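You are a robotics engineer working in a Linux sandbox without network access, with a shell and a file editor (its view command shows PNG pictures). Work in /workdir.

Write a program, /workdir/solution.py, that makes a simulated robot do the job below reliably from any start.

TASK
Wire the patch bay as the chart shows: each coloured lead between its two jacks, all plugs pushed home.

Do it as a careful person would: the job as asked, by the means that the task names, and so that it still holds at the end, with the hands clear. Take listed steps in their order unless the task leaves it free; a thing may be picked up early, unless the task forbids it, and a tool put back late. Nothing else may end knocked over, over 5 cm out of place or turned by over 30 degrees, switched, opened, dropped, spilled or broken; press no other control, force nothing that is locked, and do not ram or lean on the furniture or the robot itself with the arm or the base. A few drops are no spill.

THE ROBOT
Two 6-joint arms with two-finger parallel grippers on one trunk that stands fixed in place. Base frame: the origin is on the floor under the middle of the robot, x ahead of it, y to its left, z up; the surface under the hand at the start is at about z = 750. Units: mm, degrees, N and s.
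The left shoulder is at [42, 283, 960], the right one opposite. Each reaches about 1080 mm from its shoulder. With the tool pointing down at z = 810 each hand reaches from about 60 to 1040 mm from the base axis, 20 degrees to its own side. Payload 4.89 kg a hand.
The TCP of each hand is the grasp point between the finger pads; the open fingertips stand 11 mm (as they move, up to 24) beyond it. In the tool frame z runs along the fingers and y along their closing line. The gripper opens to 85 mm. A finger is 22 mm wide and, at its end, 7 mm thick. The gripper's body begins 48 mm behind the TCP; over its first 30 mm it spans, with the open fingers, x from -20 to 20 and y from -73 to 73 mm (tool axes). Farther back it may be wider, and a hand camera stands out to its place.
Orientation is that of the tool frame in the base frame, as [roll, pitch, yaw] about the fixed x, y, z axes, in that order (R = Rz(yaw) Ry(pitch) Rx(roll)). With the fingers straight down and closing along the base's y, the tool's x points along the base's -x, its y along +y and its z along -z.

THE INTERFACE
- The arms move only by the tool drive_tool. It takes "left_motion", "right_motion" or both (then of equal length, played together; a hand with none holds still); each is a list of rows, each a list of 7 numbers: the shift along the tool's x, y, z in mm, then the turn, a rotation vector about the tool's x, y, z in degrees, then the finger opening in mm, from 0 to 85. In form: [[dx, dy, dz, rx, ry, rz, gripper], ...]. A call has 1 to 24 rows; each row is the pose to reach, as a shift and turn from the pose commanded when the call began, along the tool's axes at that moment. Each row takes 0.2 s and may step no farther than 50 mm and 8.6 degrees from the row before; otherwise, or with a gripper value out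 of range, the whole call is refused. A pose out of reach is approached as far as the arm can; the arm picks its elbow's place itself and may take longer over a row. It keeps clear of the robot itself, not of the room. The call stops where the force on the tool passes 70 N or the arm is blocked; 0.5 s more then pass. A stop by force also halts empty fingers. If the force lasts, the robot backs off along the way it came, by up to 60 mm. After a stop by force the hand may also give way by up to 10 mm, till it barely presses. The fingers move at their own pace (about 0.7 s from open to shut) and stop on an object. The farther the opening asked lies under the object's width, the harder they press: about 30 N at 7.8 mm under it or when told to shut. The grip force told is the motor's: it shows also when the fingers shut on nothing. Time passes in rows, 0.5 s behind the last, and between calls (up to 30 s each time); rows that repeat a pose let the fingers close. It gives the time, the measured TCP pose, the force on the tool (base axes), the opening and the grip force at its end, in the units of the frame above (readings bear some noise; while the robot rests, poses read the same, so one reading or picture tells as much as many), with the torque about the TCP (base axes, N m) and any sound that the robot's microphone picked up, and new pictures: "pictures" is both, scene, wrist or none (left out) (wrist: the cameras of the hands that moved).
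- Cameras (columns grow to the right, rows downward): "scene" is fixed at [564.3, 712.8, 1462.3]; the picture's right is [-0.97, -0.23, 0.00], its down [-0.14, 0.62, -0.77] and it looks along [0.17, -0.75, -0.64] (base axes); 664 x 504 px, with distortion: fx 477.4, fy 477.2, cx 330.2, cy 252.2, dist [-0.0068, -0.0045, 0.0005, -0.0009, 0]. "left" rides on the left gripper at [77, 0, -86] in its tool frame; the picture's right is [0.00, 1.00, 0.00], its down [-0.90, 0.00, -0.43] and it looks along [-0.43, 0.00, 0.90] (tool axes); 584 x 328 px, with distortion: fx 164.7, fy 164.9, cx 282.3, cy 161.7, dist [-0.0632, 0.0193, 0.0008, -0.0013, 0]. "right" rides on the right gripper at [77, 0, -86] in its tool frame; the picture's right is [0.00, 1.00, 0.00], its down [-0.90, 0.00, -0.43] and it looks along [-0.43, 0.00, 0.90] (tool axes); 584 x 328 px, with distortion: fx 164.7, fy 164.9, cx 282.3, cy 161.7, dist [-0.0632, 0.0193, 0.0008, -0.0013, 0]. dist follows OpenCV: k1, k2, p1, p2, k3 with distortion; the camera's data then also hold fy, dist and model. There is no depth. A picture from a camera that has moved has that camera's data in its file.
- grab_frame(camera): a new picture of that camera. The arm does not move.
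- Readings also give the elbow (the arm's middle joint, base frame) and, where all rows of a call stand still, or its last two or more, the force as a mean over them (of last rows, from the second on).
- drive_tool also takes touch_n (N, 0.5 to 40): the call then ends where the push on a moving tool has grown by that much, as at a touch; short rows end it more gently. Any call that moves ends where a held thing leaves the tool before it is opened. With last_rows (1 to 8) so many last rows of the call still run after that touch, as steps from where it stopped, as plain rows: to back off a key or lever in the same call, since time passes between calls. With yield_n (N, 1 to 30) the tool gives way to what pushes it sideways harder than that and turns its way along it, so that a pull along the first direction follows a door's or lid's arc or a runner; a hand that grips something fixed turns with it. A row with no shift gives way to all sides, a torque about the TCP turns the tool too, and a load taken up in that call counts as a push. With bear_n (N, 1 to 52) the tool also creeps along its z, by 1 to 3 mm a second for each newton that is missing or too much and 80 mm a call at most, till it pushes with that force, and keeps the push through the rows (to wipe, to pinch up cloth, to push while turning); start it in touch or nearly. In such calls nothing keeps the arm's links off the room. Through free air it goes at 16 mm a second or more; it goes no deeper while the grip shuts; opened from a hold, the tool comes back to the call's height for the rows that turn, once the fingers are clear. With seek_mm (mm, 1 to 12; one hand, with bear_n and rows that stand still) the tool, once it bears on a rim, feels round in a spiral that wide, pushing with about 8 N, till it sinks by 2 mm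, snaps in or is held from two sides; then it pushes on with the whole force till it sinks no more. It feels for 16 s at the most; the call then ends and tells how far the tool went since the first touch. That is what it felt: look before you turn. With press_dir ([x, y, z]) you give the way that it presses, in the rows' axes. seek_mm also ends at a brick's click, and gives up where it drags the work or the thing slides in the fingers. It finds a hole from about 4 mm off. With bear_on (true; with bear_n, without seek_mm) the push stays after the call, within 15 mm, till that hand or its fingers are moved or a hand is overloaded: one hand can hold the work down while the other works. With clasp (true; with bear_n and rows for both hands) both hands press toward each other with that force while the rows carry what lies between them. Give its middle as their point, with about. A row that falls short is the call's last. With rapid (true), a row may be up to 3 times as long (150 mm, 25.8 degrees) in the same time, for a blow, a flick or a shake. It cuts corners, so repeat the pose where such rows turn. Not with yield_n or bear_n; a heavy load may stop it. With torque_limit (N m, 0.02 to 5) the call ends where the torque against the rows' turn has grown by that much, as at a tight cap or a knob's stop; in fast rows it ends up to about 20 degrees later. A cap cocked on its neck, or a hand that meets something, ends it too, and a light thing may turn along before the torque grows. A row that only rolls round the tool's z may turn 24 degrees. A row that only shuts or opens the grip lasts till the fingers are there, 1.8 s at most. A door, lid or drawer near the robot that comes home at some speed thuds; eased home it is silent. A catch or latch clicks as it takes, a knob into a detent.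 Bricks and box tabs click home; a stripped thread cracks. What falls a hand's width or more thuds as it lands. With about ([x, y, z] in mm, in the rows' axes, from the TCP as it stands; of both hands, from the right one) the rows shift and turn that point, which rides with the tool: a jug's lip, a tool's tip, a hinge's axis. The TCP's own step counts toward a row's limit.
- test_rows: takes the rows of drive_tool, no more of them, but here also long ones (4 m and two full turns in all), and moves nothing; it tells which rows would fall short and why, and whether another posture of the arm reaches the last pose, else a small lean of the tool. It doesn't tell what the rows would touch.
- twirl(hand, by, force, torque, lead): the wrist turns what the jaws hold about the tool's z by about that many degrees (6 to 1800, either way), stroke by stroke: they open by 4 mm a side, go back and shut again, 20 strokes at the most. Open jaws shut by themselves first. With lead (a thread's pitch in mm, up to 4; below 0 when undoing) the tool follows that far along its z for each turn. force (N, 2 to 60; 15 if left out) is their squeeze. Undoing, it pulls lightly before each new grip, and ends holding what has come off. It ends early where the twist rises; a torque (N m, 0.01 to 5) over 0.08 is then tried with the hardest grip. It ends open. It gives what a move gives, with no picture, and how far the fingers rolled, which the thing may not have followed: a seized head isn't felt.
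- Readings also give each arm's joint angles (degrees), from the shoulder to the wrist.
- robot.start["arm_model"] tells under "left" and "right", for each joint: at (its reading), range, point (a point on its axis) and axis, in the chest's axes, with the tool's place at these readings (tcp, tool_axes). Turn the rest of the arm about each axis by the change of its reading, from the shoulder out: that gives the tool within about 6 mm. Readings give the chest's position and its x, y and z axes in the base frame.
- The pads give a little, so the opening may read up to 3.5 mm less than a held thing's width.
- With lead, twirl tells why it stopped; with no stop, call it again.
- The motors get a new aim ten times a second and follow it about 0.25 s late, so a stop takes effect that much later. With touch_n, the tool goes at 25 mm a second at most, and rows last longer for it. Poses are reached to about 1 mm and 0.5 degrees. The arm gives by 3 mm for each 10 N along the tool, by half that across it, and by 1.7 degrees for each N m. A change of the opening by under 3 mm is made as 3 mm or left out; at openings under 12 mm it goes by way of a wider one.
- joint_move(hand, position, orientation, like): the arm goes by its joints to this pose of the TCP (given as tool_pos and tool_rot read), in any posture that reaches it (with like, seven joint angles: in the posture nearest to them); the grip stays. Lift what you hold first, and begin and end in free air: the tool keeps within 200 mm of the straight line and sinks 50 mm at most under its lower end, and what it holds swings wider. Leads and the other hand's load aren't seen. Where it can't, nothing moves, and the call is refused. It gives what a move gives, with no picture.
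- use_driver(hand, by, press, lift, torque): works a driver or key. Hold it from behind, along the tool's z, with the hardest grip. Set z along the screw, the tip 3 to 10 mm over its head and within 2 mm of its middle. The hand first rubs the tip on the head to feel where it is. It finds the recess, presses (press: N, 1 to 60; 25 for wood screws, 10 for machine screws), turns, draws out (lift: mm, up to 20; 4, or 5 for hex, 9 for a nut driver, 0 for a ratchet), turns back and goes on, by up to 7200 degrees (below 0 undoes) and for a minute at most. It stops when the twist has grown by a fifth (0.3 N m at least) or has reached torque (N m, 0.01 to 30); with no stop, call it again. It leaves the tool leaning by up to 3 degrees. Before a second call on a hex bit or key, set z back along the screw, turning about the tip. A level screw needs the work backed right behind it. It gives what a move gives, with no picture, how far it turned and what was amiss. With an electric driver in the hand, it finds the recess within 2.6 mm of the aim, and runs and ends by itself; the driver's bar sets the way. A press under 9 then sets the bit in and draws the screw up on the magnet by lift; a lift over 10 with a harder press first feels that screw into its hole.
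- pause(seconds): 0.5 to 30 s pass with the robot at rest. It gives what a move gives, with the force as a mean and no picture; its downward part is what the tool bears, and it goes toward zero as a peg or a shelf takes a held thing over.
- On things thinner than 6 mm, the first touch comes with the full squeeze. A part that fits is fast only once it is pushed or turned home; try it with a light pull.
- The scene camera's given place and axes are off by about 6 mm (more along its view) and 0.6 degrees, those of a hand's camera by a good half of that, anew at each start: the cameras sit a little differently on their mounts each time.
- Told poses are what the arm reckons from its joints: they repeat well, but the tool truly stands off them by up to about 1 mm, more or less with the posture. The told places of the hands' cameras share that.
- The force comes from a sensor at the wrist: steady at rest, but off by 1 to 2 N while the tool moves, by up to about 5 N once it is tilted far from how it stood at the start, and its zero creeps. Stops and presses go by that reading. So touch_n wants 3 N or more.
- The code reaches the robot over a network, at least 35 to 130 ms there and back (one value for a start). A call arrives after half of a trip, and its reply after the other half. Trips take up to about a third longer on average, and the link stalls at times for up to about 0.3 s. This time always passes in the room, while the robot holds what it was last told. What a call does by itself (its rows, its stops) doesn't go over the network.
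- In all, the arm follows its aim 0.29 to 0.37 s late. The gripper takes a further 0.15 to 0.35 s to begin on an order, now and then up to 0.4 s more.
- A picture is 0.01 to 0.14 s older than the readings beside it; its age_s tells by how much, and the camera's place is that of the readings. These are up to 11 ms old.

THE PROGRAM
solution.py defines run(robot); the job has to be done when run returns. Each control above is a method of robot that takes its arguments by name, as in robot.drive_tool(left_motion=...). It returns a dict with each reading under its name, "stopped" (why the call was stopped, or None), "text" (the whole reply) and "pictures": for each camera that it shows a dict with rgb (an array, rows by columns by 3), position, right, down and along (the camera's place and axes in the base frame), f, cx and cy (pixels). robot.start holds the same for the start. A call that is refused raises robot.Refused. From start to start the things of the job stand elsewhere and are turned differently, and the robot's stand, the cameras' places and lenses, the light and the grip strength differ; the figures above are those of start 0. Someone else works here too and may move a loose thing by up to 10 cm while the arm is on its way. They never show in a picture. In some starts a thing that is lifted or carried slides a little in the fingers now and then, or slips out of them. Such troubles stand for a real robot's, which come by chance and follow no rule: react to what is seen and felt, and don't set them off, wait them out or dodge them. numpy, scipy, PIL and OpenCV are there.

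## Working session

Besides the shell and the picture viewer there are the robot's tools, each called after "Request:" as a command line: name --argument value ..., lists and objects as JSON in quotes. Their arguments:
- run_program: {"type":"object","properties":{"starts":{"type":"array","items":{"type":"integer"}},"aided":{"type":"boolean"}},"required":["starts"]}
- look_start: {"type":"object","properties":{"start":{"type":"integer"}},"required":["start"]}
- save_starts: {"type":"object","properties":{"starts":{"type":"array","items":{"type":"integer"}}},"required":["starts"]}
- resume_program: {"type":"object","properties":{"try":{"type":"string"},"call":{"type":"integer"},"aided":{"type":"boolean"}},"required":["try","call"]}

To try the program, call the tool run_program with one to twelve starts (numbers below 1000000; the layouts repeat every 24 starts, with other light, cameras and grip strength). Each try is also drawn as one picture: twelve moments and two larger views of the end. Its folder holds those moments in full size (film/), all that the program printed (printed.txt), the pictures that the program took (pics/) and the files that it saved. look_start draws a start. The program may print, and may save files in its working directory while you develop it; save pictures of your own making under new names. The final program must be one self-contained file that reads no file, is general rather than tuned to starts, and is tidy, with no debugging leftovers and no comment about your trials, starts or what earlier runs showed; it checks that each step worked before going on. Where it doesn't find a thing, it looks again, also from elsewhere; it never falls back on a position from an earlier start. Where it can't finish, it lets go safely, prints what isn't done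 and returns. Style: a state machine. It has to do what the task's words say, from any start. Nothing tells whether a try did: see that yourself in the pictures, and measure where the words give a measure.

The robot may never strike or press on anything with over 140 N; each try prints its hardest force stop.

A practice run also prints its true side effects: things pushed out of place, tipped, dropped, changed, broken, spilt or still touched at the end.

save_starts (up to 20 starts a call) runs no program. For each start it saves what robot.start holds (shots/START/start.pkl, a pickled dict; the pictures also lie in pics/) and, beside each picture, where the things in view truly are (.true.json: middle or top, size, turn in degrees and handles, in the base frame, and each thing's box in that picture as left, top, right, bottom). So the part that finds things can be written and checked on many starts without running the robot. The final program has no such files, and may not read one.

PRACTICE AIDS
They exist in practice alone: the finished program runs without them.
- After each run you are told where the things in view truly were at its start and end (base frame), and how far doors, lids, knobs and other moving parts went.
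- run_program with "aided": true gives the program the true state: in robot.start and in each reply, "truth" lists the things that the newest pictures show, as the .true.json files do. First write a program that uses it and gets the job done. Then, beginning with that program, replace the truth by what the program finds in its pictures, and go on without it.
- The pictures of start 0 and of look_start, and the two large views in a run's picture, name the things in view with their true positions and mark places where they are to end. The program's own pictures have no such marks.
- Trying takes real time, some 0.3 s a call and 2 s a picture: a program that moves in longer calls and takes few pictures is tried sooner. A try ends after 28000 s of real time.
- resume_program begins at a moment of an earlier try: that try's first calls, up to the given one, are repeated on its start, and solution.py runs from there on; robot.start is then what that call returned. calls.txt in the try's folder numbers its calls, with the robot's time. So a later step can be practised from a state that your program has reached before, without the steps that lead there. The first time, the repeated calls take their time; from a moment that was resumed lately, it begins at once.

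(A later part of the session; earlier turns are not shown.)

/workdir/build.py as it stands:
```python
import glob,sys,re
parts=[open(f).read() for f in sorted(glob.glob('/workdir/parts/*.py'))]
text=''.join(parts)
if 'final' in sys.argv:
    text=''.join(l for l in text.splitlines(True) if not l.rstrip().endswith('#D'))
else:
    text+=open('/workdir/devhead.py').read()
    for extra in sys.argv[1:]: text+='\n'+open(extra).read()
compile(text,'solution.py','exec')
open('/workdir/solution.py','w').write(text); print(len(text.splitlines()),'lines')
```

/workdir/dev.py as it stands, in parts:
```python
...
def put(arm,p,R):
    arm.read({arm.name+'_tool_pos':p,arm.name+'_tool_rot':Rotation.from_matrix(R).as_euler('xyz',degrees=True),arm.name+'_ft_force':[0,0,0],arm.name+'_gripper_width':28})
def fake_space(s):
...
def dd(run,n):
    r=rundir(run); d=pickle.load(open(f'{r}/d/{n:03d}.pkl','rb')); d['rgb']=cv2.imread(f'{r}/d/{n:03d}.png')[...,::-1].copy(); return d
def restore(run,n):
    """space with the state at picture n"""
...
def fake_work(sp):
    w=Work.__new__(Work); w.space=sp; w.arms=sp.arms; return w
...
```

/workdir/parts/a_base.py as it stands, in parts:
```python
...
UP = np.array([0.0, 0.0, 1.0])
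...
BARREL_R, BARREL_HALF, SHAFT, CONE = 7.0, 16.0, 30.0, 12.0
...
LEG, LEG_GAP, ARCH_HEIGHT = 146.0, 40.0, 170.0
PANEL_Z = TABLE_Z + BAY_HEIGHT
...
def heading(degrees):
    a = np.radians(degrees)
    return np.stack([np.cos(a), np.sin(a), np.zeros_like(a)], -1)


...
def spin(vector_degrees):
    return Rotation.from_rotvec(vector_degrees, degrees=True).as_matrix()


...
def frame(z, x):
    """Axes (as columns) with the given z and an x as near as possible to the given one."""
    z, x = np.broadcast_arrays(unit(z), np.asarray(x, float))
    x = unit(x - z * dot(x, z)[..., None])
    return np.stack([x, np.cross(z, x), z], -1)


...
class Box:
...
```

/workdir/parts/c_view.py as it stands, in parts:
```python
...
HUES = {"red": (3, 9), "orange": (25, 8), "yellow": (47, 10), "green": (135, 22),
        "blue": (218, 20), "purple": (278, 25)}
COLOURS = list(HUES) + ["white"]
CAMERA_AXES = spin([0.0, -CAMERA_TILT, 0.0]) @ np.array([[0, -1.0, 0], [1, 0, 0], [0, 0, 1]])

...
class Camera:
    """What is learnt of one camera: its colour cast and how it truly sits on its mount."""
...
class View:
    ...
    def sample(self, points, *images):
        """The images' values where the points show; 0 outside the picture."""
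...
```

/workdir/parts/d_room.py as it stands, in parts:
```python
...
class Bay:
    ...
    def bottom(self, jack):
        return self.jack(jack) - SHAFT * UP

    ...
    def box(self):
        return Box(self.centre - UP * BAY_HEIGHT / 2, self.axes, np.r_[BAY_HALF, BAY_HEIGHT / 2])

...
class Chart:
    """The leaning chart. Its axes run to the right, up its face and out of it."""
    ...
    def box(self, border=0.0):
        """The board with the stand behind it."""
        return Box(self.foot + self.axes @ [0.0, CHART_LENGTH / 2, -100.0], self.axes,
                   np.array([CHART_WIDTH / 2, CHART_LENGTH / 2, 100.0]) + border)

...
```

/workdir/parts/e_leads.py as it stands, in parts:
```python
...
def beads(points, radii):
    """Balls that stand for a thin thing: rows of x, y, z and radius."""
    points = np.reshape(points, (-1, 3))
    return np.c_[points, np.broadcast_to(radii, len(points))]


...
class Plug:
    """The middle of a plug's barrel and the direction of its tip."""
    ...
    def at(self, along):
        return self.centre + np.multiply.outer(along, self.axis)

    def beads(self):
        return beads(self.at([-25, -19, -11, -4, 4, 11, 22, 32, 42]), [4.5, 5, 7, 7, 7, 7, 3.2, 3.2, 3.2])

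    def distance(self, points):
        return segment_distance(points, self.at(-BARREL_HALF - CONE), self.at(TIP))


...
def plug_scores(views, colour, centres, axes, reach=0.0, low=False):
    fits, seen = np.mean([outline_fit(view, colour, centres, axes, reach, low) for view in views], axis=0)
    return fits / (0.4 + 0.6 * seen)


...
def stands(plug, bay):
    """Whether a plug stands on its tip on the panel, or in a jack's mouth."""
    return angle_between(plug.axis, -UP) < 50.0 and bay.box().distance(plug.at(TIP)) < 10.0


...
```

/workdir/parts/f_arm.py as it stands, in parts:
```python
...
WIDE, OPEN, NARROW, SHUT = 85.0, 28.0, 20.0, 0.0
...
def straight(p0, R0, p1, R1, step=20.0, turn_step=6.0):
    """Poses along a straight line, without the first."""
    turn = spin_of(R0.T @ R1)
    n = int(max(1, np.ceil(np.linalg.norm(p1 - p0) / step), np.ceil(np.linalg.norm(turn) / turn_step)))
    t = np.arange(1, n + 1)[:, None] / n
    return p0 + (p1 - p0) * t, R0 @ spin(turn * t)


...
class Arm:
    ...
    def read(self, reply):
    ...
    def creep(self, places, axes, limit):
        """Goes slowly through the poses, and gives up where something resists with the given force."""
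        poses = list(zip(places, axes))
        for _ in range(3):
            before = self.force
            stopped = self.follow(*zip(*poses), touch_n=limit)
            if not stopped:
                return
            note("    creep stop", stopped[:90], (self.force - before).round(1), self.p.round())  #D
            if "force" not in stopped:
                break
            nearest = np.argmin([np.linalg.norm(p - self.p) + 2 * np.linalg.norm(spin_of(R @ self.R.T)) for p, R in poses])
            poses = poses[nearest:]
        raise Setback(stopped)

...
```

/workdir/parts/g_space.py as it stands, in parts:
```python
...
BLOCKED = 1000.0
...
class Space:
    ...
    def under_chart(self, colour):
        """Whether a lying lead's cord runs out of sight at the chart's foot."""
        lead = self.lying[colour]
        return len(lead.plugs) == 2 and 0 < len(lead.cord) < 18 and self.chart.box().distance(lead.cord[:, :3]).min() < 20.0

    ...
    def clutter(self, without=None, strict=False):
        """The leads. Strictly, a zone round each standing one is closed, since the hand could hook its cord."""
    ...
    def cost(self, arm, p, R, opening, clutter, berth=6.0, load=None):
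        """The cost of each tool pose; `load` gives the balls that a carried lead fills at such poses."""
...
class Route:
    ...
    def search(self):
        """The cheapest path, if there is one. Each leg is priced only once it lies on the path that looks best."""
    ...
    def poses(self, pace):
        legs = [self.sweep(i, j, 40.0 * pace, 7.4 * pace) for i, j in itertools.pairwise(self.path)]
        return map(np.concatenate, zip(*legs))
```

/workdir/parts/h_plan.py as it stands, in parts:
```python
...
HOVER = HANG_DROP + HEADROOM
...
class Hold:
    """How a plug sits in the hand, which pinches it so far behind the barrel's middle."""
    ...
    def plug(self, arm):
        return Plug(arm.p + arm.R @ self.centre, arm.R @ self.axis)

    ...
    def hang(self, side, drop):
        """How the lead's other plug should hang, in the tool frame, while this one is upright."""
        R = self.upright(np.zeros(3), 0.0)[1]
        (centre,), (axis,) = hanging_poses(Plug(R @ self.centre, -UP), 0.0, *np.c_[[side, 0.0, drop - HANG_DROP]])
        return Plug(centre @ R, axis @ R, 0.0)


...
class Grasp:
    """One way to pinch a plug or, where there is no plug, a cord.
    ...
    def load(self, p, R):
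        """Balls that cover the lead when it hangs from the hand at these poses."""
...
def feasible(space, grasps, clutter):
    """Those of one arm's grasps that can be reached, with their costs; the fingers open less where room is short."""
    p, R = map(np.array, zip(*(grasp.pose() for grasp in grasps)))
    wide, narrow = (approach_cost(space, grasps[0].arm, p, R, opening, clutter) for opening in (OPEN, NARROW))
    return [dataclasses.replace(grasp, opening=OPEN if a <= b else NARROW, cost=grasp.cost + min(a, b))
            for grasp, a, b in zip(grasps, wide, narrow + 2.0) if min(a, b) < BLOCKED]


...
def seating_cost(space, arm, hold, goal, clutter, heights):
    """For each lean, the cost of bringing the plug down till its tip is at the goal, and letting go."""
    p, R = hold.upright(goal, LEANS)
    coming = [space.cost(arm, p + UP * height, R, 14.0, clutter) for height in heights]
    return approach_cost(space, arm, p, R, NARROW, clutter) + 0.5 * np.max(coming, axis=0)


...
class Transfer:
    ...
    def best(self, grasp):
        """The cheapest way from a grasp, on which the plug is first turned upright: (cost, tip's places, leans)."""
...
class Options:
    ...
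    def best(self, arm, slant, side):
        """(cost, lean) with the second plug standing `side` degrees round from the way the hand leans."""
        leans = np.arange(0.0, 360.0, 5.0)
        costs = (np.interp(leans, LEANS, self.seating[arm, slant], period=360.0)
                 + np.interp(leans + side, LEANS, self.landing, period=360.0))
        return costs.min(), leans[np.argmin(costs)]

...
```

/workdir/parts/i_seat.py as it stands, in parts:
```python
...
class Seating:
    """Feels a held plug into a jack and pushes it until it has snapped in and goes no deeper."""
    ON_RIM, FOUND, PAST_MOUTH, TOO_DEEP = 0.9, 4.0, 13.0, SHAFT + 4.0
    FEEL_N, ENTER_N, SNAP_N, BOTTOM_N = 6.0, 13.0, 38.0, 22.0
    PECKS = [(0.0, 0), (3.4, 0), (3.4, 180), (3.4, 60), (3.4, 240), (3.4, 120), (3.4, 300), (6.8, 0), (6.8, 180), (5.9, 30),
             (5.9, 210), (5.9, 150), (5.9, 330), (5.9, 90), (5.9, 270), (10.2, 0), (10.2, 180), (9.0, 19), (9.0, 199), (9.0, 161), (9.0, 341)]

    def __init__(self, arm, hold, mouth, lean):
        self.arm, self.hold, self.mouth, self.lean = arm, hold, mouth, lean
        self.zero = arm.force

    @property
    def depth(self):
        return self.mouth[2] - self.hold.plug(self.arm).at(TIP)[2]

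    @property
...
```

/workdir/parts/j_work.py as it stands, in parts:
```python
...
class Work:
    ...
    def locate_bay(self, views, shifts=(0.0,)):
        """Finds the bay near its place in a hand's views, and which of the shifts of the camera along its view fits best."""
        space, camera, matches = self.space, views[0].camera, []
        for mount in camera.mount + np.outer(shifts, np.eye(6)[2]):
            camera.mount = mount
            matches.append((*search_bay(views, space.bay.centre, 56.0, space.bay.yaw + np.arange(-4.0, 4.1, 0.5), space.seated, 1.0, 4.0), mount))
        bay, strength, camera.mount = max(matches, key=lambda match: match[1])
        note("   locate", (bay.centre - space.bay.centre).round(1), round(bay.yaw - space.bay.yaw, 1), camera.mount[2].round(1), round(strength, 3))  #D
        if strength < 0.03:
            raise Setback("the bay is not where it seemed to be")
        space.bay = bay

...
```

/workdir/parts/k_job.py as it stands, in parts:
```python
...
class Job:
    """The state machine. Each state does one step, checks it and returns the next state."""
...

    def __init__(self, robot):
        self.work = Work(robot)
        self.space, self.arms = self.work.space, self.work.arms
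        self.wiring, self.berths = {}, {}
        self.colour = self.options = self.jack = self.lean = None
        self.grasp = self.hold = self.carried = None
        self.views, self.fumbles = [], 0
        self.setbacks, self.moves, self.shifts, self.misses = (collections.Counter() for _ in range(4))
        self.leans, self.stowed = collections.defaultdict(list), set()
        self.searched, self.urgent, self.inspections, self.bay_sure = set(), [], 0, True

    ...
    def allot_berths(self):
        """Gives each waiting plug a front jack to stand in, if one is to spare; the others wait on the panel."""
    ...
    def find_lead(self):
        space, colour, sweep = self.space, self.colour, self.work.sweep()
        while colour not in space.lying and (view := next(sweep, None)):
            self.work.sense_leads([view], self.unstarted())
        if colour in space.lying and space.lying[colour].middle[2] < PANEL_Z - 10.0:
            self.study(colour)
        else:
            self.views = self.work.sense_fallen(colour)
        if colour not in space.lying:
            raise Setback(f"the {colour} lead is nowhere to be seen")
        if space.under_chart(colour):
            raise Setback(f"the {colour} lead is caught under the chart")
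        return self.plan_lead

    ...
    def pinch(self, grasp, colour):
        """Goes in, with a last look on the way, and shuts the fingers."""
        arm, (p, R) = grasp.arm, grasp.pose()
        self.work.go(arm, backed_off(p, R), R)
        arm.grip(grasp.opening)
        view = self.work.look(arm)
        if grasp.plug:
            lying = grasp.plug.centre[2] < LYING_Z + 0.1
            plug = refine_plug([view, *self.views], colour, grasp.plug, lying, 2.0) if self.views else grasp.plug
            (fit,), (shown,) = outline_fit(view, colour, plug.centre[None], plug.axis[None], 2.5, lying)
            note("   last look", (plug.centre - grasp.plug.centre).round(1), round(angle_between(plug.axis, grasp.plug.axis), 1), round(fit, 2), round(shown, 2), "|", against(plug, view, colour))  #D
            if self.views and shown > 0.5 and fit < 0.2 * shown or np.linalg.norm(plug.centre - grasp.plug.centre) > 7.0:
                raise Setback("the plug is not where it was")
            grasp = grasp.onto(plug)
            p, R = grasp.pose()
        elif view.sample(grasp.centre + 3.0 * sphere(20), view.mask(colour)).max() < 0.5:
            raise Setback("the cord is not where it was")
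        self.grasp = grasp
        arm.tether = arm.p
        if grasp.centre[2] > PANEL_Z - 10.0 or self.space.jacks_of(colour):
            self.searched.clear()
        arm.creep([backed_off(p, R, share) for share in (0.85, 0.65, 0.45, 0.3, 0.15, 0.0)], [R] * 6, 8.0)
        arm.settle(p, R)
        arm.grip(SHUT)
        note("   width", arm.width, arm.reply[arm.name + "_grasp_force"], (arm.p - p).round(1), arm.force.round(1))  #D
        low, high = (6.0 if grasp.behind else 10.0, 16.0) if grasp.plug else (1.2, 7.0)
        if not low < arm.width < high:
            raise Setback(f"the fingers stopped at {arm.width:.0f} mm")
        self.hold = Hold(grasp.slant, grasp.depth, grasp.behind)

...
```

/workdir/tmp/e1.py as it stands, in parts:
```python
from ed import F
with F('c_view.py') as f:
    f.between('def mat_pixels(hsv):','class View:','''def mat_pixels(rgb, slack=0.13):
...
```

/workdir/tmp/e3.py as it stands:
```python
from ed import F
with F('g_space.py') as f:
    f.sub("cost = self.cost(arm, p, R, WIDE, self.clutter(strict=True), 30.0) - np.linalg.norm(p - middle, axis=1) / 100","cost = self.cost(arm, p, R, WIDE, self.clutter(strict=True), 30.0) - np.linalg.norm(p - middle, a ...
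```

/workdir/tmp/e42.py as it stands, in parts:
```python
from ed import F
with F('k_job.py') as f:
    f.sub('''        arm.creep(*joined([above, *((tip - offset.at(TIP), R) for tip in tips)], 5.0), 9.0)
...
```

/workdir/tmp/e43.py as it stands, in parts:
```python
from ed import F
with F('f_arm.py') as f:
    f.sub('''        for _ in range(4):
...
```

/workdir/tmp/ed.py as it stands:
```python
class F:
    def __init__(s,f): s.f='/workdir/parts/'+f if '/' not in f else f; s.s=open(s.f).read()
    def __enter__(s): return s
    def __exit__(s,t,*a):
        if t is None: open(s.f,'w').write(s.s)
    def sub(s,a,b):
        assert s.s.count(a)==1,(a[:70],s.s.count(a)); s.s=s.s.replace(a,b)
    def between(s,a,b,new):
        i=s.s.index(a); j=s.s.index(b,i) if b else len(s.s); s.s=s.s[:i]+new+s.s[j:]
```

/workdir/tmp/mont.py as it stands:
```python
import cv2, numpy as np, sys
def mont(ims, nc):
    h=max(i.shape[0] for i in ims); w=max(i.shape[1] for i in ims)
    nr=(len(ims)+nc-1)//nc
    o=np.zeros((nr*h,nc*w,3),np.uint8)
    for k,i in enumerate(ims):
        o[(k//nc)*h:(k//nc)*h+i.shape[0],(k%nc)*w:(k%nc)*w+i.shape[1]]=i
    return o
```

```bash
cd /workdir && sed -n 200,212p runs/033_start219/calls.txt | cut -c1-330; grep -B12 -A3 "c204 p53" runs/033_start219/log.txt | head -20| cut -c1-200; sed -n 433,460p runs/019_start37/log.txt | cut -c1-200
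```

```text
200 468.4 s drive_tool
201 470.2 s drive_tool
202 471.7 s drive_tool
203 473.1 s drive_tool
204 474.0 s drive_tool
205 475.3 s drive_tool
206 476.1 s drive_tool
207 477.4 s drive_tool
208 478.3 s drive_tool
209 479.7 s drive_tool
210 480.6 s drive_tool
211 485.6 s drive_tool
212 503.6 s drive_tool
[ 444.7 c190 p50]    look_at left [4.0] [651. 349. 841.]
[ 444.7 c190 p50]     route  left [0, 1] [(0.8, 0.1)]
[ 448.0 c192 p51]    look_at left [5.0] [599. 376. 862.]
[ 448.0 c192 p51]     route  left [0, 14, 1] [(1.6, 0.1), (0.3, 0.1)]
[ 455.4 c195 p52] STATE plan_lead blue
[ 455.4 c195 p52]   direct 6.1 least 2.6 2 plugs ('left', 45.0, 3.1, -90, (3.001957361894723, 315.0))
[ 455.4 c195 p52] STATE take_first blue
[ 455.4 c195 p52]     route  left [0, 1] [(4.2, 1.4)]
[ 464.2 c198 p53]    last look [0.  0.1 0. ] 0.3 1.03 1.0 | TRUE along 0.3 off [-0.   1.6  0. ] ang 1.3
[ 470.2 c201 p53]    width 14.0 24.4 [-0.3  0.1 -0.3] [-1.  -2.4  0.8]
[ 471.7 c202 p53] STATE bring_first blue
[ 471.7 c202 p53]     route  left [0, 2, 1] [(15.9, 5.7), (1.1, 0.1)]
[ 474.0 c204 p53]     tug stopped in row 2 (le [ 0.1 -0.1 -0. ] [-0.2  0.  -0.1] [622. 392. 805.] 0
[ 476.1 c206 p53]     tug stopped in row 2 (le [-0.8 -1.   0.4] [ 0.6 -0.1  0.1] [622. 391. 806.] 0
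[ 478.3 c208 p53]     tug stopped in row 2 (le [-1.6 -0.5  0.2] [-0.   0.2 -0.4] [622. 391. 806.] 0
[ 480.6 c210 p53]     tug stopped in row 2 (le [-1.4 -0.4  0.5] [-0.7 -0.6  0.2] [622. 392. 805.] 0
[ 913.9 c405 p98]   grasp white left plug 70 False 0.1 [941. 141. 757.] to [ 710. -195.  757.] 90
[ 913.9 c405 p98]     route  left [0, 11, 1] [(1.3, 0.1), (0.5, 0.1)]
[ 920.0 c407 p99]    last look [-0.8  0.2  0. ] 0.0 0.94 1.0 | TRUE along -1.8 off [ 0.1  0.2 -0. ] ang 3.0
[ 927.5 c411 p99]    width 13.9 23.7 [-0.1 -0.1 -0.4] [-1.5 -0.2  1.2]
[ 929.0 c412 p99]     route  left [0, 7, 2, 14, 1] [(28.0, 4.4), (1.3, 1.1), (1.0, 0.1), (0.3, 0.1)]
[ 952.6 c416 p100]     STOPPED stopped in row 14 (left hand): the force on the tool passed its limit at 72 N (the readings are from after the stop); the commanded pose is now the measured one
[ 952.6 c416 p100] SETBACK stopped in row 14 (left hand): the force on the tool passed its limit at 72 N (the readings are from after the stop); the commanded pose is now the measured one
[ 952.6 c416 p100] STATE recover white
[ 952.6 c416 p100]     route  left [0, 4, 1] [(2.5, 0.4), (0.6, 0.2)]
[ 960.0 c419 p101]     STOPPED stopped in row 13 (left hand): the force on the tool passed its limit at 81 N (the readings are from after the stop); the commanded pose is now the measured one
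[ 960.0 c419 p101] SETBACK stopped in row 13 (left hand): the force on the tool passed its limit at 81 N (the readings are from after the stop); the commanded pose is now the measured one
[ 960.0 c419 p101] STATE recover white
[ 960.0 c419 p101]     route  left [0, 5, 23, 1] [(2.6, 0.4), (0.6, 0.1), (0.8, 0.2)]
[ 971.8 c423 p102]     STOPPED stopped in row 11 (left hand): the force on the tool passed its limit at 88 N (the readings are from after the stop); the commanded pose is now the measured one
[ 971.8 c423 p102] SETBACK stopped in row 11 (left hand): the force on the tool passed its limit at 88 N (the readings are from after the stop); the commanded pose is now the measured one
[ 971.8 c423 p102] STATE recover white
[ 971.8 c423 p102]     route  left [0, 2, 1] [(1.4, 0.4), (0.4, 0.2)]
[ 976.9 c426 p103]     STOPPED stopped in row 7 (left hand): the force on the tool passed its limit at 70 N (the readings are from after the stop); the commanded pose is now the measured one
[ 976.9 c426 p103] SETBACK stopped in row 7 (left hand): the force on the tool passed its limit at 70 N (the readings are from after the stop); the commanded pose is now the measured one
[ 976.9 c426 p103] STATE recover white
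[ 983.2 c429 p103] STATE choose_lead white
[ 983.2 c429 p103]     route  left [0, 1] [(2.0, 0.1)]
[ 987.4 c431 p104]    fixtures: chart [ 808. -110.  750.] -57.3 0.253
[ 987.4 c431 p104]    fixtures: bay [ 871. -100.  802.] -78.3 0.064 0.066
[ 987.4 c431 p104]    standing red 0.55 [0. 0. 0.] absence 0.44 TRUE along -10.2 off [ 31.3 -19.   13.1] ang 21.2
[ 987.4 c431 p104] STATE check_second red
[ 987.4 c431 p104]    look_at left [4.8, 4.9] [727. -33. 846.]
[ 987.4 c431 p104]     route  left [0, 22, 24, 1] [(1.4, 0.1), (1.3, 0.1), (0.2, 0.1)]
```

```bash
cd /workdir && cat > tmp/k2.py <<'EOF'
from dev import *
import dev,re; dev.note=lambda *a:None
# at each plan_lead: how near the lead's cord comes to the chart
for d in sorted(glob.glob('/workdir/runs/0[123]*')):
    r=d.split('/')[-1]
    if int(r[:3])<18 and 'start13' not in r or not glob.glob(d+'/log.txt'): continue
    L=open(d+'/log.txt').read().splitlines()
    for k,l in enumerate(L):
        m=re.match(r'\[ *([\d.]+) c(\d+) p(\d+)\] (.*)',l)
        if not m: continue
        t=m[4].strip()
        if t.startswith('STATE plan_lead') or 'caught' in t:
            col='white' if 'caught' in t else t.split()[-1]
            try: dt=pickle.load(open(f'{d}/d/{int(m[3])+1:03d}.pkl','rb'))
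            except Exception: continue
            if col not in dt['lying']: continue
            cord,ps=dt['lying'][col]
            if not len(cord): continue
            ch=Chart(*dt['chart']); q=(cord[:,:3]-ch.foot)@frame(UP,heading(ch.yaw))
            dist=ch.box().distance(cord[:,:3]).min()
            if dist<40: print(r,m[3],col,'n',len(cord),'plugs',len(ps),'dist',round(dist), 'caught' in t, q[np.argmin(ch.box().distance(cord[:,:3]))].round())
EOF
./py tmp/k2.py
```

```text
016_start13 84 white n 10 plugs 2 dist 14 False [-147.  -14.    4.]
017_start13 84 white n 10 plugs 2 dist 15 False [-197.  -14.    7.]
018_start2 81 white n 33 plugs 2 dist -5 False [-205.   65.    7.]
019_start37 86 white n 9 plugs 2 dist 15 True [-195.  -14.    6.]
019_start37 90 white n 10 plugs 2 dist 16 True [-146.  -15.    6.]
019_start37 94 white n 9 plugs 2 dist 16 True [-194.  -16.    4.]
019_start37 98 white n 8 plugs 2 dist 21 False [-150.  -21.    4.]
019_start42 91 white n 25 plugs 2 dist 38 False [-226.  -32.   12.]
021_start50 103 white n 33 plugs 2 dist -9 False [-201.   75.    7.]
024_start74 145 white n 27 plugs 2 dist 20 False [-229.   -4.    7.]
025_start98 110 white n 34 plugs 2 dist -11 False [-199.   99.   14.]
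033_start218 110 white n 25 plugs 2 dist 18 False [-227.   -4.    6.]
```

```bash
cd /workdir/tmp && cat > e44.py <<'EOF'
from ed import F
with F('g_space.py') as f:
    f.sub('''len(lead.plugs) == 2 and 0 < len(lead.cord) < 18 and self.chart.box().distance(lead.cord[:, :3]).min() < 20.0''',
          '''len(lead.plugs) == 2 and 0 < len(lead.cord) < 16 and self.chart.box().distance(lead.cord[:, :3]).min() < 32.0''')
with F('k_job.py') as f:
    f.sub('''        if space.under_chart(colour):
''','''        if space.under_chart(colour):
            self.setbacks[colour] += self.SETBACKS_A_ROUND - 1
''')
EOF
python3 e44.py; cat > lint.py <<'EOF'
import ast,collections,re,sys,builtins
src=open('/workdir/solution.py').read(); t=ast.parse(src)
loads=collections.Counter(); attrs=collections.Counter(); stores=collections.Counter()
for n in ast.walk(t):
    if isinstance(n,ast.Name) and isinstance(n.ctx,ast.Load): loads[n.id]+=1
    if isinstance(n,ast.Attribute): (attrs if isinstance(n.ctx,ast.Load) else stores)[n.attr]+=1
top=set()
for n in t.body:
    if isinstance(n,(ast.Import,ast.ImportFrom)): names=[a.asname or a.name for a in n.names]
    elif isinstance(n,(ast.FunctionDef,ast.ClassDef)): names=[n.name]
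    elif isinstance(n,ast.Assign): names=[x.id for tg in n.targets for x in ast.walk(tg) if isinstance(x,ast.Name)]
    else: names=[]
    top|=set(names)
    for k in names:
        if not loads[k]: print('unused top',k)
    if isinstance(n,ast.ClassDef):
        for m in n.body:
            ks=[m.name] if isinstance(m,ast.FunctionDef) else [x.id for tg in m.targets for x in ast.walk(tg) if isinstance(x,ast.Name)] if isinstance(m,ast.Assign) else [m.target.id] if isinstance(m,ast.AnnAssign) else []
            for k in ks:
                if not attrs[k] and not k.startswith('__'): print('unused member',n.name,k)
for k in stores:
    if not attrs[k]: print('attr stored never read',k)
def fn(n):
    st={x.id for x in ast.walk(n) if isinstance(x,ast.Name) and isinstance(x.ctx,ast.Store)}|{a.arg for x in ast.walk(n) if isinstance(x,ast.arguments) for a in x.args+x.kwonlyargs+[y for y in (x.vararg,x.kwarg) if y]}
    st|={x.name for x in ast.walk(n) if isinstance(x,(ast.FunctionDef,ast.ExceptHandler)) and x is not n and x.name}
    ld={x.id for x in ast.walk(n) if isinstance(x,ast.Name) and isinstance(x.ctx,ast.Load)}
    for k in st-ld-{'_','self'}: print('unused local',n.name,n.lineno,k)
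    for k in ld-st-top-set(dir(builtins)): print('UNDEFINED',n.name,k)
for n in t.body:
    if isinstance(n,ast.FunctionDef): fn(n)
    if isinstance(n,ast.ClassDef):
        for m in n.body:
            if isinstance(m,ast.FunctionDef): fn(m)
print('long lines',sum(len(l)>140 for l in src.splitlines()),max(map(len,src.splitlines())))
EOF
cd ..; python3 build.py final; python3 tmp/lint.py; grep -n "note(\|dump(\|show(\|against(" solution.py
```

```text
2867 lines
unused top COLOURS
unused local creep 1179 before
long lines 15 147
```

```bash
cd /workdir/tmp && cat > e45.py <<'EOF'
from ed import F
with F('c_view.py') as f: f.sub('COLOURS = list(HUES) + ["white"]\n','')
with F('f_arm.py') as f: f.sub('            before = self.force\n','            before = self.force  #D\n')
EOF
python3 e45.py; cd ..; grep -n COLOURS dev.py devhead.py; python3 build.py final; python3 tmp/lint.py; awk 'length>140{print FILENAME":"FNR": "$0}' parts/*.py | grep -v '#D$'
```

```text
2865 lines
long lines 15 147
parts/e_leads.py:99:     inside, outside, body = np.split(view.sample(np.concatenate([edge - step, edge + step, body], 1), view.shades), [count, 2 * count], axis=1)
parts/g_space.py:111:             zones.append(Box(axes @ (low + high) / 2 + UP * (PANEL_Z + ARCH_HEIGHT / 2), axes, (high - low) / 2 + [doubt, doubt, ARCH_HEIGHT / 2]))
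parts/g_space.py:214:         cost = self.cost(arm, p, R, WIDE, self.clutter(strict=True), 30.0) - np.linalg.norm(p - middle, axis=1) / 100 - np.abs(p[:, 1]) / 200
parts/h_plan.py:100:         return dataclasses.replace(self, plug=plug, centre=plug.at(-self.behind), axis=axis, inward=frame(axis, self.inward)[:, 0], depth=depth)
parts/h_plan.py:148:     return feasible(space, [Grasp(arm, plug, plug.at(-behind), plug.axis, inward, rest, slant, depth, cost=extra + SLANTS[slant], behind=behind)
parts/h_plan.py:260:                 cost[k] += 0.2 * self.space.cost(self.arm, *straight(p + grasp.lift, R, *pose, 9.0, 5.0), 14.0, self.clutter).clip(max=25.0).sum()
parts/h_plan.py:299:     in_the_way = not stands(plug, space.bay) and ahead.max() > -20.0 or space.clutter(colour).distance(plug.beads()[:, :3], 20.0).min() < 9.0
parts/h_plan.py:311:         self.seating = {(arm, slant): again + seating_cost(space, arm, Hold(slant, 6.0), bay.bottom(jack), clutter, [SHAFT, 75.0, SHAFT + HOVER])
parts/h_plan.py:368:             taking = [np.minimum(self.space.cost(arm, *pose, OPEN, self.clutter, 12.0), 12.0 if skew else BLOCKED) for skew, pose in poses.items()]
parts/i_seat.py:10:     tips = [mouth - 8.0 * UP + nearer * sight + along * way for nearer in 3.5 + np.arange(-doubt, doubt + 0.5, 2.3) for along in (13.0, -19.0)]
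parts/i_seat.py:19:              (5.9, 210), (5.9, 150), (5.9, 330), (5.9, 90), (5.9, 270), (10.2, 0), (10.2, 180), (9.0, 19), (9.0, 199), (9.0, 161), (9.0, 341)]
parts/j_work.py:121:             matches.append((*search_bay(views, space.bay.centre, 56.0, space.bay.yaw + np.arange(-4.0, 4.1, 0.5), space.seated, 1.0, 4.0), mount))
parts/j_work.py:174:         spots = plane_grid(space.bay.centre, space.bay.axes, BAY_HALF + 30.0, 4.5).reshape(-1, 1, 3) + UP * np.arange(-20.0, 60.0, 4.5)[:, None]
parts/j_work.py:193:                 fits = [plug_scores([view], space.seated[jack], plug.centre + shifts, np.tile(plug.axis, (len(shifts), 1))) for view in views]
parts/k_job.py:485:         grasp = min(grasps, key=lambda g: g.cost + angle_between(-g.inward, heading(lean)) / 10 + self.options.best(g.arm, g.slant, g.side)[0])
```

```bash
cd /workdir/tmp && cat > e46.py <<'EOF'
from ed import F
with F('e_leads.py') as f:
    f.sub('''    inside, outside, body = np.split(view.sample(np.concatenate([edge - step, edge + step, body], 1), view.shades), [count, 2 * count], axis=1)
''','''    shades = view.sample(np.concatenate([edge - step, edge + step, body], 1), view.shades)
    inside, outside, body = np.split(shades, [count, 2 * count], axis=1)
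''')
with F('g_space.py') as f:
    f.sub('''            zones.append(Box(axes @ (low + high) / 2 + UP * (PANEL_Z + ARCH_HEIGHT / 2), axes, (high - low) / 2 + [doubt, doubt, ARCH_HEIGHT / 2]))
''','''            half = (high - low) / 2 + [doubt, doubt, ARCH_HEIGHT / 2]
            zones.append(Box(axes @ (low + high) / 2 + UP * (PANEL_Z + ARCH_HEIGHT / 2), axes, half))
''')
    f.sub('''self.clutter(strict=True), 30.0) - np.linalg.norm(p - middle, axis=1) / 100 - np.abs(p[:, 1]) / 200
''','''self.clutter(strict=True), 30.0)
        cost -= np.linalg.norm(p - middle, axis=1) / 100 + np.abs(p[:, 1]) / 200
''')
with F('h_plan.py') as f:
    f.sub('''        return dataclasses.replace(self, plug=plug, centre=plug.at(-self.behind), axis=axis, inward=frame(axis, self.inward)[:, 0], depth=depth)
''','''        inward = frame(axis, self.inward)[:, 0]
        return dataclasses.replace(self, plug=plug, centre=plug.at(-self.behind), axis=axis, inward=inward, depth=depth)
''')
    f.sub('''    return feasible(space, [Grasp(arm, plug, plug.at(-behind), plug.axis, inward, rest, slant, depth, cost=extra + SLANTS[slant], behind=behind)
                            for slant in SLANTS for inward, depth, extra in ways], clutter)
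''','''    grasps = [Grasp(arm, plug, plug.at(-behind), plug.axis, inward, rest, slant, depth, cost=extra + SLANTS[slant], behind=behind)
              for slant in SLANTS for inward, depth, extra in ways]
    return feasible(space, grasps, clutter)
''')
    f.sub('''                cost[k] += 0.2 * self.space.cost(self.arm, *straight(p + grasp.lift, R, *pose, 9.0, 5.0), 14.0, self.clutter).clip(max=25.0).sum()
''','''                turning = self.space.cost(self.arm, *straight(p + grasp.lift, R, *pose, 9.0, 5.0), 14.0, self.clutter)
                cost[k] += 0.2 * turning.clip(max=25.0).sum()
''')
    f.sub('''    in_the_way = not stands(plug, space.bay) and ahead.max() > -20.0 or space.clutter(colour).distance(plug.beads()[:, :3], 20.0).min() < 9.0
''','''    touching = space.clutter(colour).distance(plug.beads()[:, :3], 20.0).min() < 9.0
    in_the_way = touching or not stands(plug, space.bay) and ahead.max() > -20.0
''')
    f.sub('''        self.seating = {(arm, slant): again + seating_cost(space, arm, Hold(slant, 6.0), bay.bottom(jack), clutter, [SHAFT, 75.0, SHAFT + HOVER])
''','''        heights = [SHAFT, 75.0, SHAFT + HOVER]
        self.seating = {(arm, slant): again + seating_cost(space, arm, Hold(slant, 6.0), bay.bottom(jack), clutter, heights)
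''')
    f.sub('''            taking = [np.minimum(self.space.cost(arm, *pose, OPEN, self.clutter, 12.0), 12.0 if skew else BLOCKED) for skew, pose in poses.items()]
''','''            taking = [np.minimum(self.space.cost(arm, *pose, OPEN, self.clutter, 12.0), 12.0 if skew else BLOCKED)
                      for skew, pose in poses.items()]
''')
with F('i_seat.py') as f:
    f.sub('''    tips = [mouth - 8.0 * UP + nearer * sight + along * way for nearer in 3.5 + np.arange(-doubt, doubt + 0.5, 2.3) for along in (13.0, -19.0)]
''','''    tips = [mouth - 8.0 * UP + nearer * sight + along * way
            for nearer in 3.5 + np.arange(-doubt, doubt + 0.5, 2.3) for along in (13.0, -19.0)]
''')
    f.between('    PECKS = [','\n    def __init__','''    PECKS = [(0.0, 0), (3.4, 0), (3.4, 180), (3.4, 60), (3.4, 240), (3.4, 120), (3.4, 300),
             (6.8, 0), (6.8, 180), (5.9, 30), (5.9, 210), (5.9, 150), (5.9, 330), (5.9, 90), (5.9, 270),
             (10.2, 0), (10.2, 180), (9.0, 19), (9.0, 199), (9.0, 161), (9.0, 341)]
''')
with F('j_work.py') as f:
    f.sub('''        space, camera, matches = self.space, views[0].camera, []
''','''        space, camera, matches = self.space, views[0].camera, []
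        yaws = space.bay.yaw + np.arange(-4.0, 4.1, 0.5)
''')
    f.sub('56.0, space.bay.yaw + np.arange(-4.0, 4.1, 0.5), space.seated','56.0, yaws, space.seated')
    f.sub('''4.5).reshape(-1, 1, 3) + UP * np.arange(-20.0, 60.0, 4.5)[:, None]
''','''4.5).reshape(-1, 1, 3)
        spots = spots + UP * np.arange(-20.0, 60.0, 4.5)[:, None]
''')
    f.sub('''                fits = [plug_scores([view], space.seated[jack], plug.centre + shifts, np.tile(plug.axis, (len(shifts), 1))) for view in views]
''','''                axes = np.tile(plug.axis, (len(shifts), 1))
                fits = [plug_scores([view], space.seated[jack], plug.centre + shifts, axes) for view in views]
''')
with F('k_job.py') as f:
    f.sub('''heading(lean)) / 10 + self.options.best(g.arm, g.slant, g.side)[0])
''','''heading(lean)) / 10
                    + self.options.best(g.arm, g.slant, g.side)[0])
''')
EOF
python3 e46.py; cd ..; python3 build.py final; python3 tmp/lint.py; python3 build.py tmp/x_abort.py; mkdir -p bak/r035; cp parts/* bak/r035/
```

```text
2880 lines
long lines 0 140
3025 lines
```

```bash
cd /workdir && cat > tmp/mock.py <<'EOF'
from dev import *
class Mock:
    class Refused(Exception): pass
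    def __init__(s,sp,run,pics):
        s.sp=sp; s.pose={a.name:[a.p.copy(),a.R.copy(),a.width] for a in sp.arms}; s.pics={k:dd(run,n) for k,n in pics.items()}; s.n=0
    def reply(s):
        r={'stopped':None,'text':''}
        for k,(p,R,w) in s.pose.items(): r.update({k+'_tool_pos':p,k+'_tool_rot':Rotation.from_matrix(R).as_euler('xyz',degrees=True),k+'_ft_force':[0,0,0],k+'_gripper_width':w,k+'_grasp_force':0})
        return r
    def drive_tool(s,pictures=None,**k):
        s.n+=1
        for h in s.pose:
            if h+'_motion' in k:
                rows=np.array(k[h+'_motion']); assert len(rows)<=24; assert np.linalg.norm(np.diff(np.r_[np.zeros((1,7)),rows][:,:3],axis=0),axis=1).max()<=50
                p,R,w=s.pose[h]; s.pose[h]=[p+R@rows[-1,:3],R@spin(rows[-1,3:6]),max(rows[-1,6],13.9)]
        return s.reply()
    def pause(s,seconds): return s.reply()
    def grab_frame(s,camera): return dict(s.reply(),pictures={camera:s.pics[camera]})
def mock_job(run,n,pics):
    sp=restore(run,n); robot=Mock(sp,run,pics); job=Job.__new__(Job)
    import dev
    w=fake_work(sp); w.robot=robot; w.scene=Camera('scene',robot.pics['scene']); w.chart_guess=(1,sp.chart)
    old=dev.Work; dev.Work=lambda r:w; Job.__init__(job,robot); dev.Work=old
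    for a in sp.arms: a.robot=robot; a.parked=a.name not in pics; a.opening=0. if a.name in pics else 28.
    job.wiring=W; job.allot_berths(); return job
EOF
grep -n "STATE land_second orange" -B6 -A3 runs/033_start218/log.txt | head -12 | cut -c1-150; cat > tmp/k3.py <<'EOF'
from mock import *
import re
L=open('/workdir/runs/033_start218/log.txt').read()
p=int(re.search(r'p(\d+)\] STATE land_second orange',L)[1]); cam=dd('033_start218',p-1)['cam']
job=mock_job('033_start218',p-1,{cam:p-1,'scene':p}); sp=job.space; arm=next(a for a in sp.arms if a.name==cam)
job.colour='orange'; job.jack=(0,7); job.hold=Hold(35.,6.); job.lean=sp.bay.yaw-70
plug=Plug([0,0,900],-UP); job.grasp=Grasp(arm,plug,plug.centre,plug.axis,-heading(0.),45*heading(-90.),35.,6.)
st=functools.partial(job.hover,job.hold.hang(-90,56))
for k in range(6):
    print('STATE',st.func.__name__,job.work.robot.n)
    if st.func.__name__=='seat_plug': print(st.args[0].centre); break
    st=st()
EOF
./py tmp/k3.py
```

```text
870-[2098.3 c927 p172] STATE bring_first orange
871-[2098.3 c927 p172]     route  right [0, 4, 26, 1] [(4.2, 0.4), (1.5, 0.1), (0.7, 0.1)]
872-[2127.3 c932 p173]    in hand -
873-[2127.3 c932 p173]    bay 2 [0.4 0.2 0. ] 0.02
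874-[2127.3 c933 p174]    hanging [-25.  53. -83.] [-95.    4.   27.5] 0.95 0.74 -
875-[2127.3 c933 p174]    side -105 26.6 (0, 7) -70.0 drop 83
876:[2127.3 c933 p174] STATE land_second orange
877-[2127.3 c933 p174]     route  right [0, 4, 14, 1] [(0.7, 0.1), (0.5, 0.1), (3.0, 1.5)]
878-[2136.4 c937 p175]    in hand -
879-[2136.4 c937 p175]    bay 2 [-1.2  0.2  0. ] 0.14
--
1094-[2501.4 c1081 p211] STATE bring_first orange
STATE hover 0
   landing plan (1, 6) 0.1 0
    route  right [0, 11, 1] [(0.4, 0.1), (0.5, 0.3)]
STATE land_second 1
   in hand -
   bay 2 [-1.4  0.4  0. ] -0.3
   landing [-39. -62.   0.] (1, 6) False 0
   in hand -
   bay 2 [-0.  0.  0.] 0.0
   dropped in 0.0 0.0
STATE land_second 10
   in hand -
   bay 2 [-0. -0.  0.] 0.0
   landing [-39. -62.   0.] (1, 6) False 1
   in hand -
   bay 2 [-0.  0.  0.] 0.0
   dropped in 0.0 0.0
STATE land_second 22
   in hand -
   bay 2 [-0.  0.  0.] 0.0
   landing [-39. -62.   0.] (1, 6) False 2
   in hand -
   bay 2 [ 0. -0.  0.] -0.0
STATE seat_plug 35
[ 844.959241   -163.29661882  838.        ]
```

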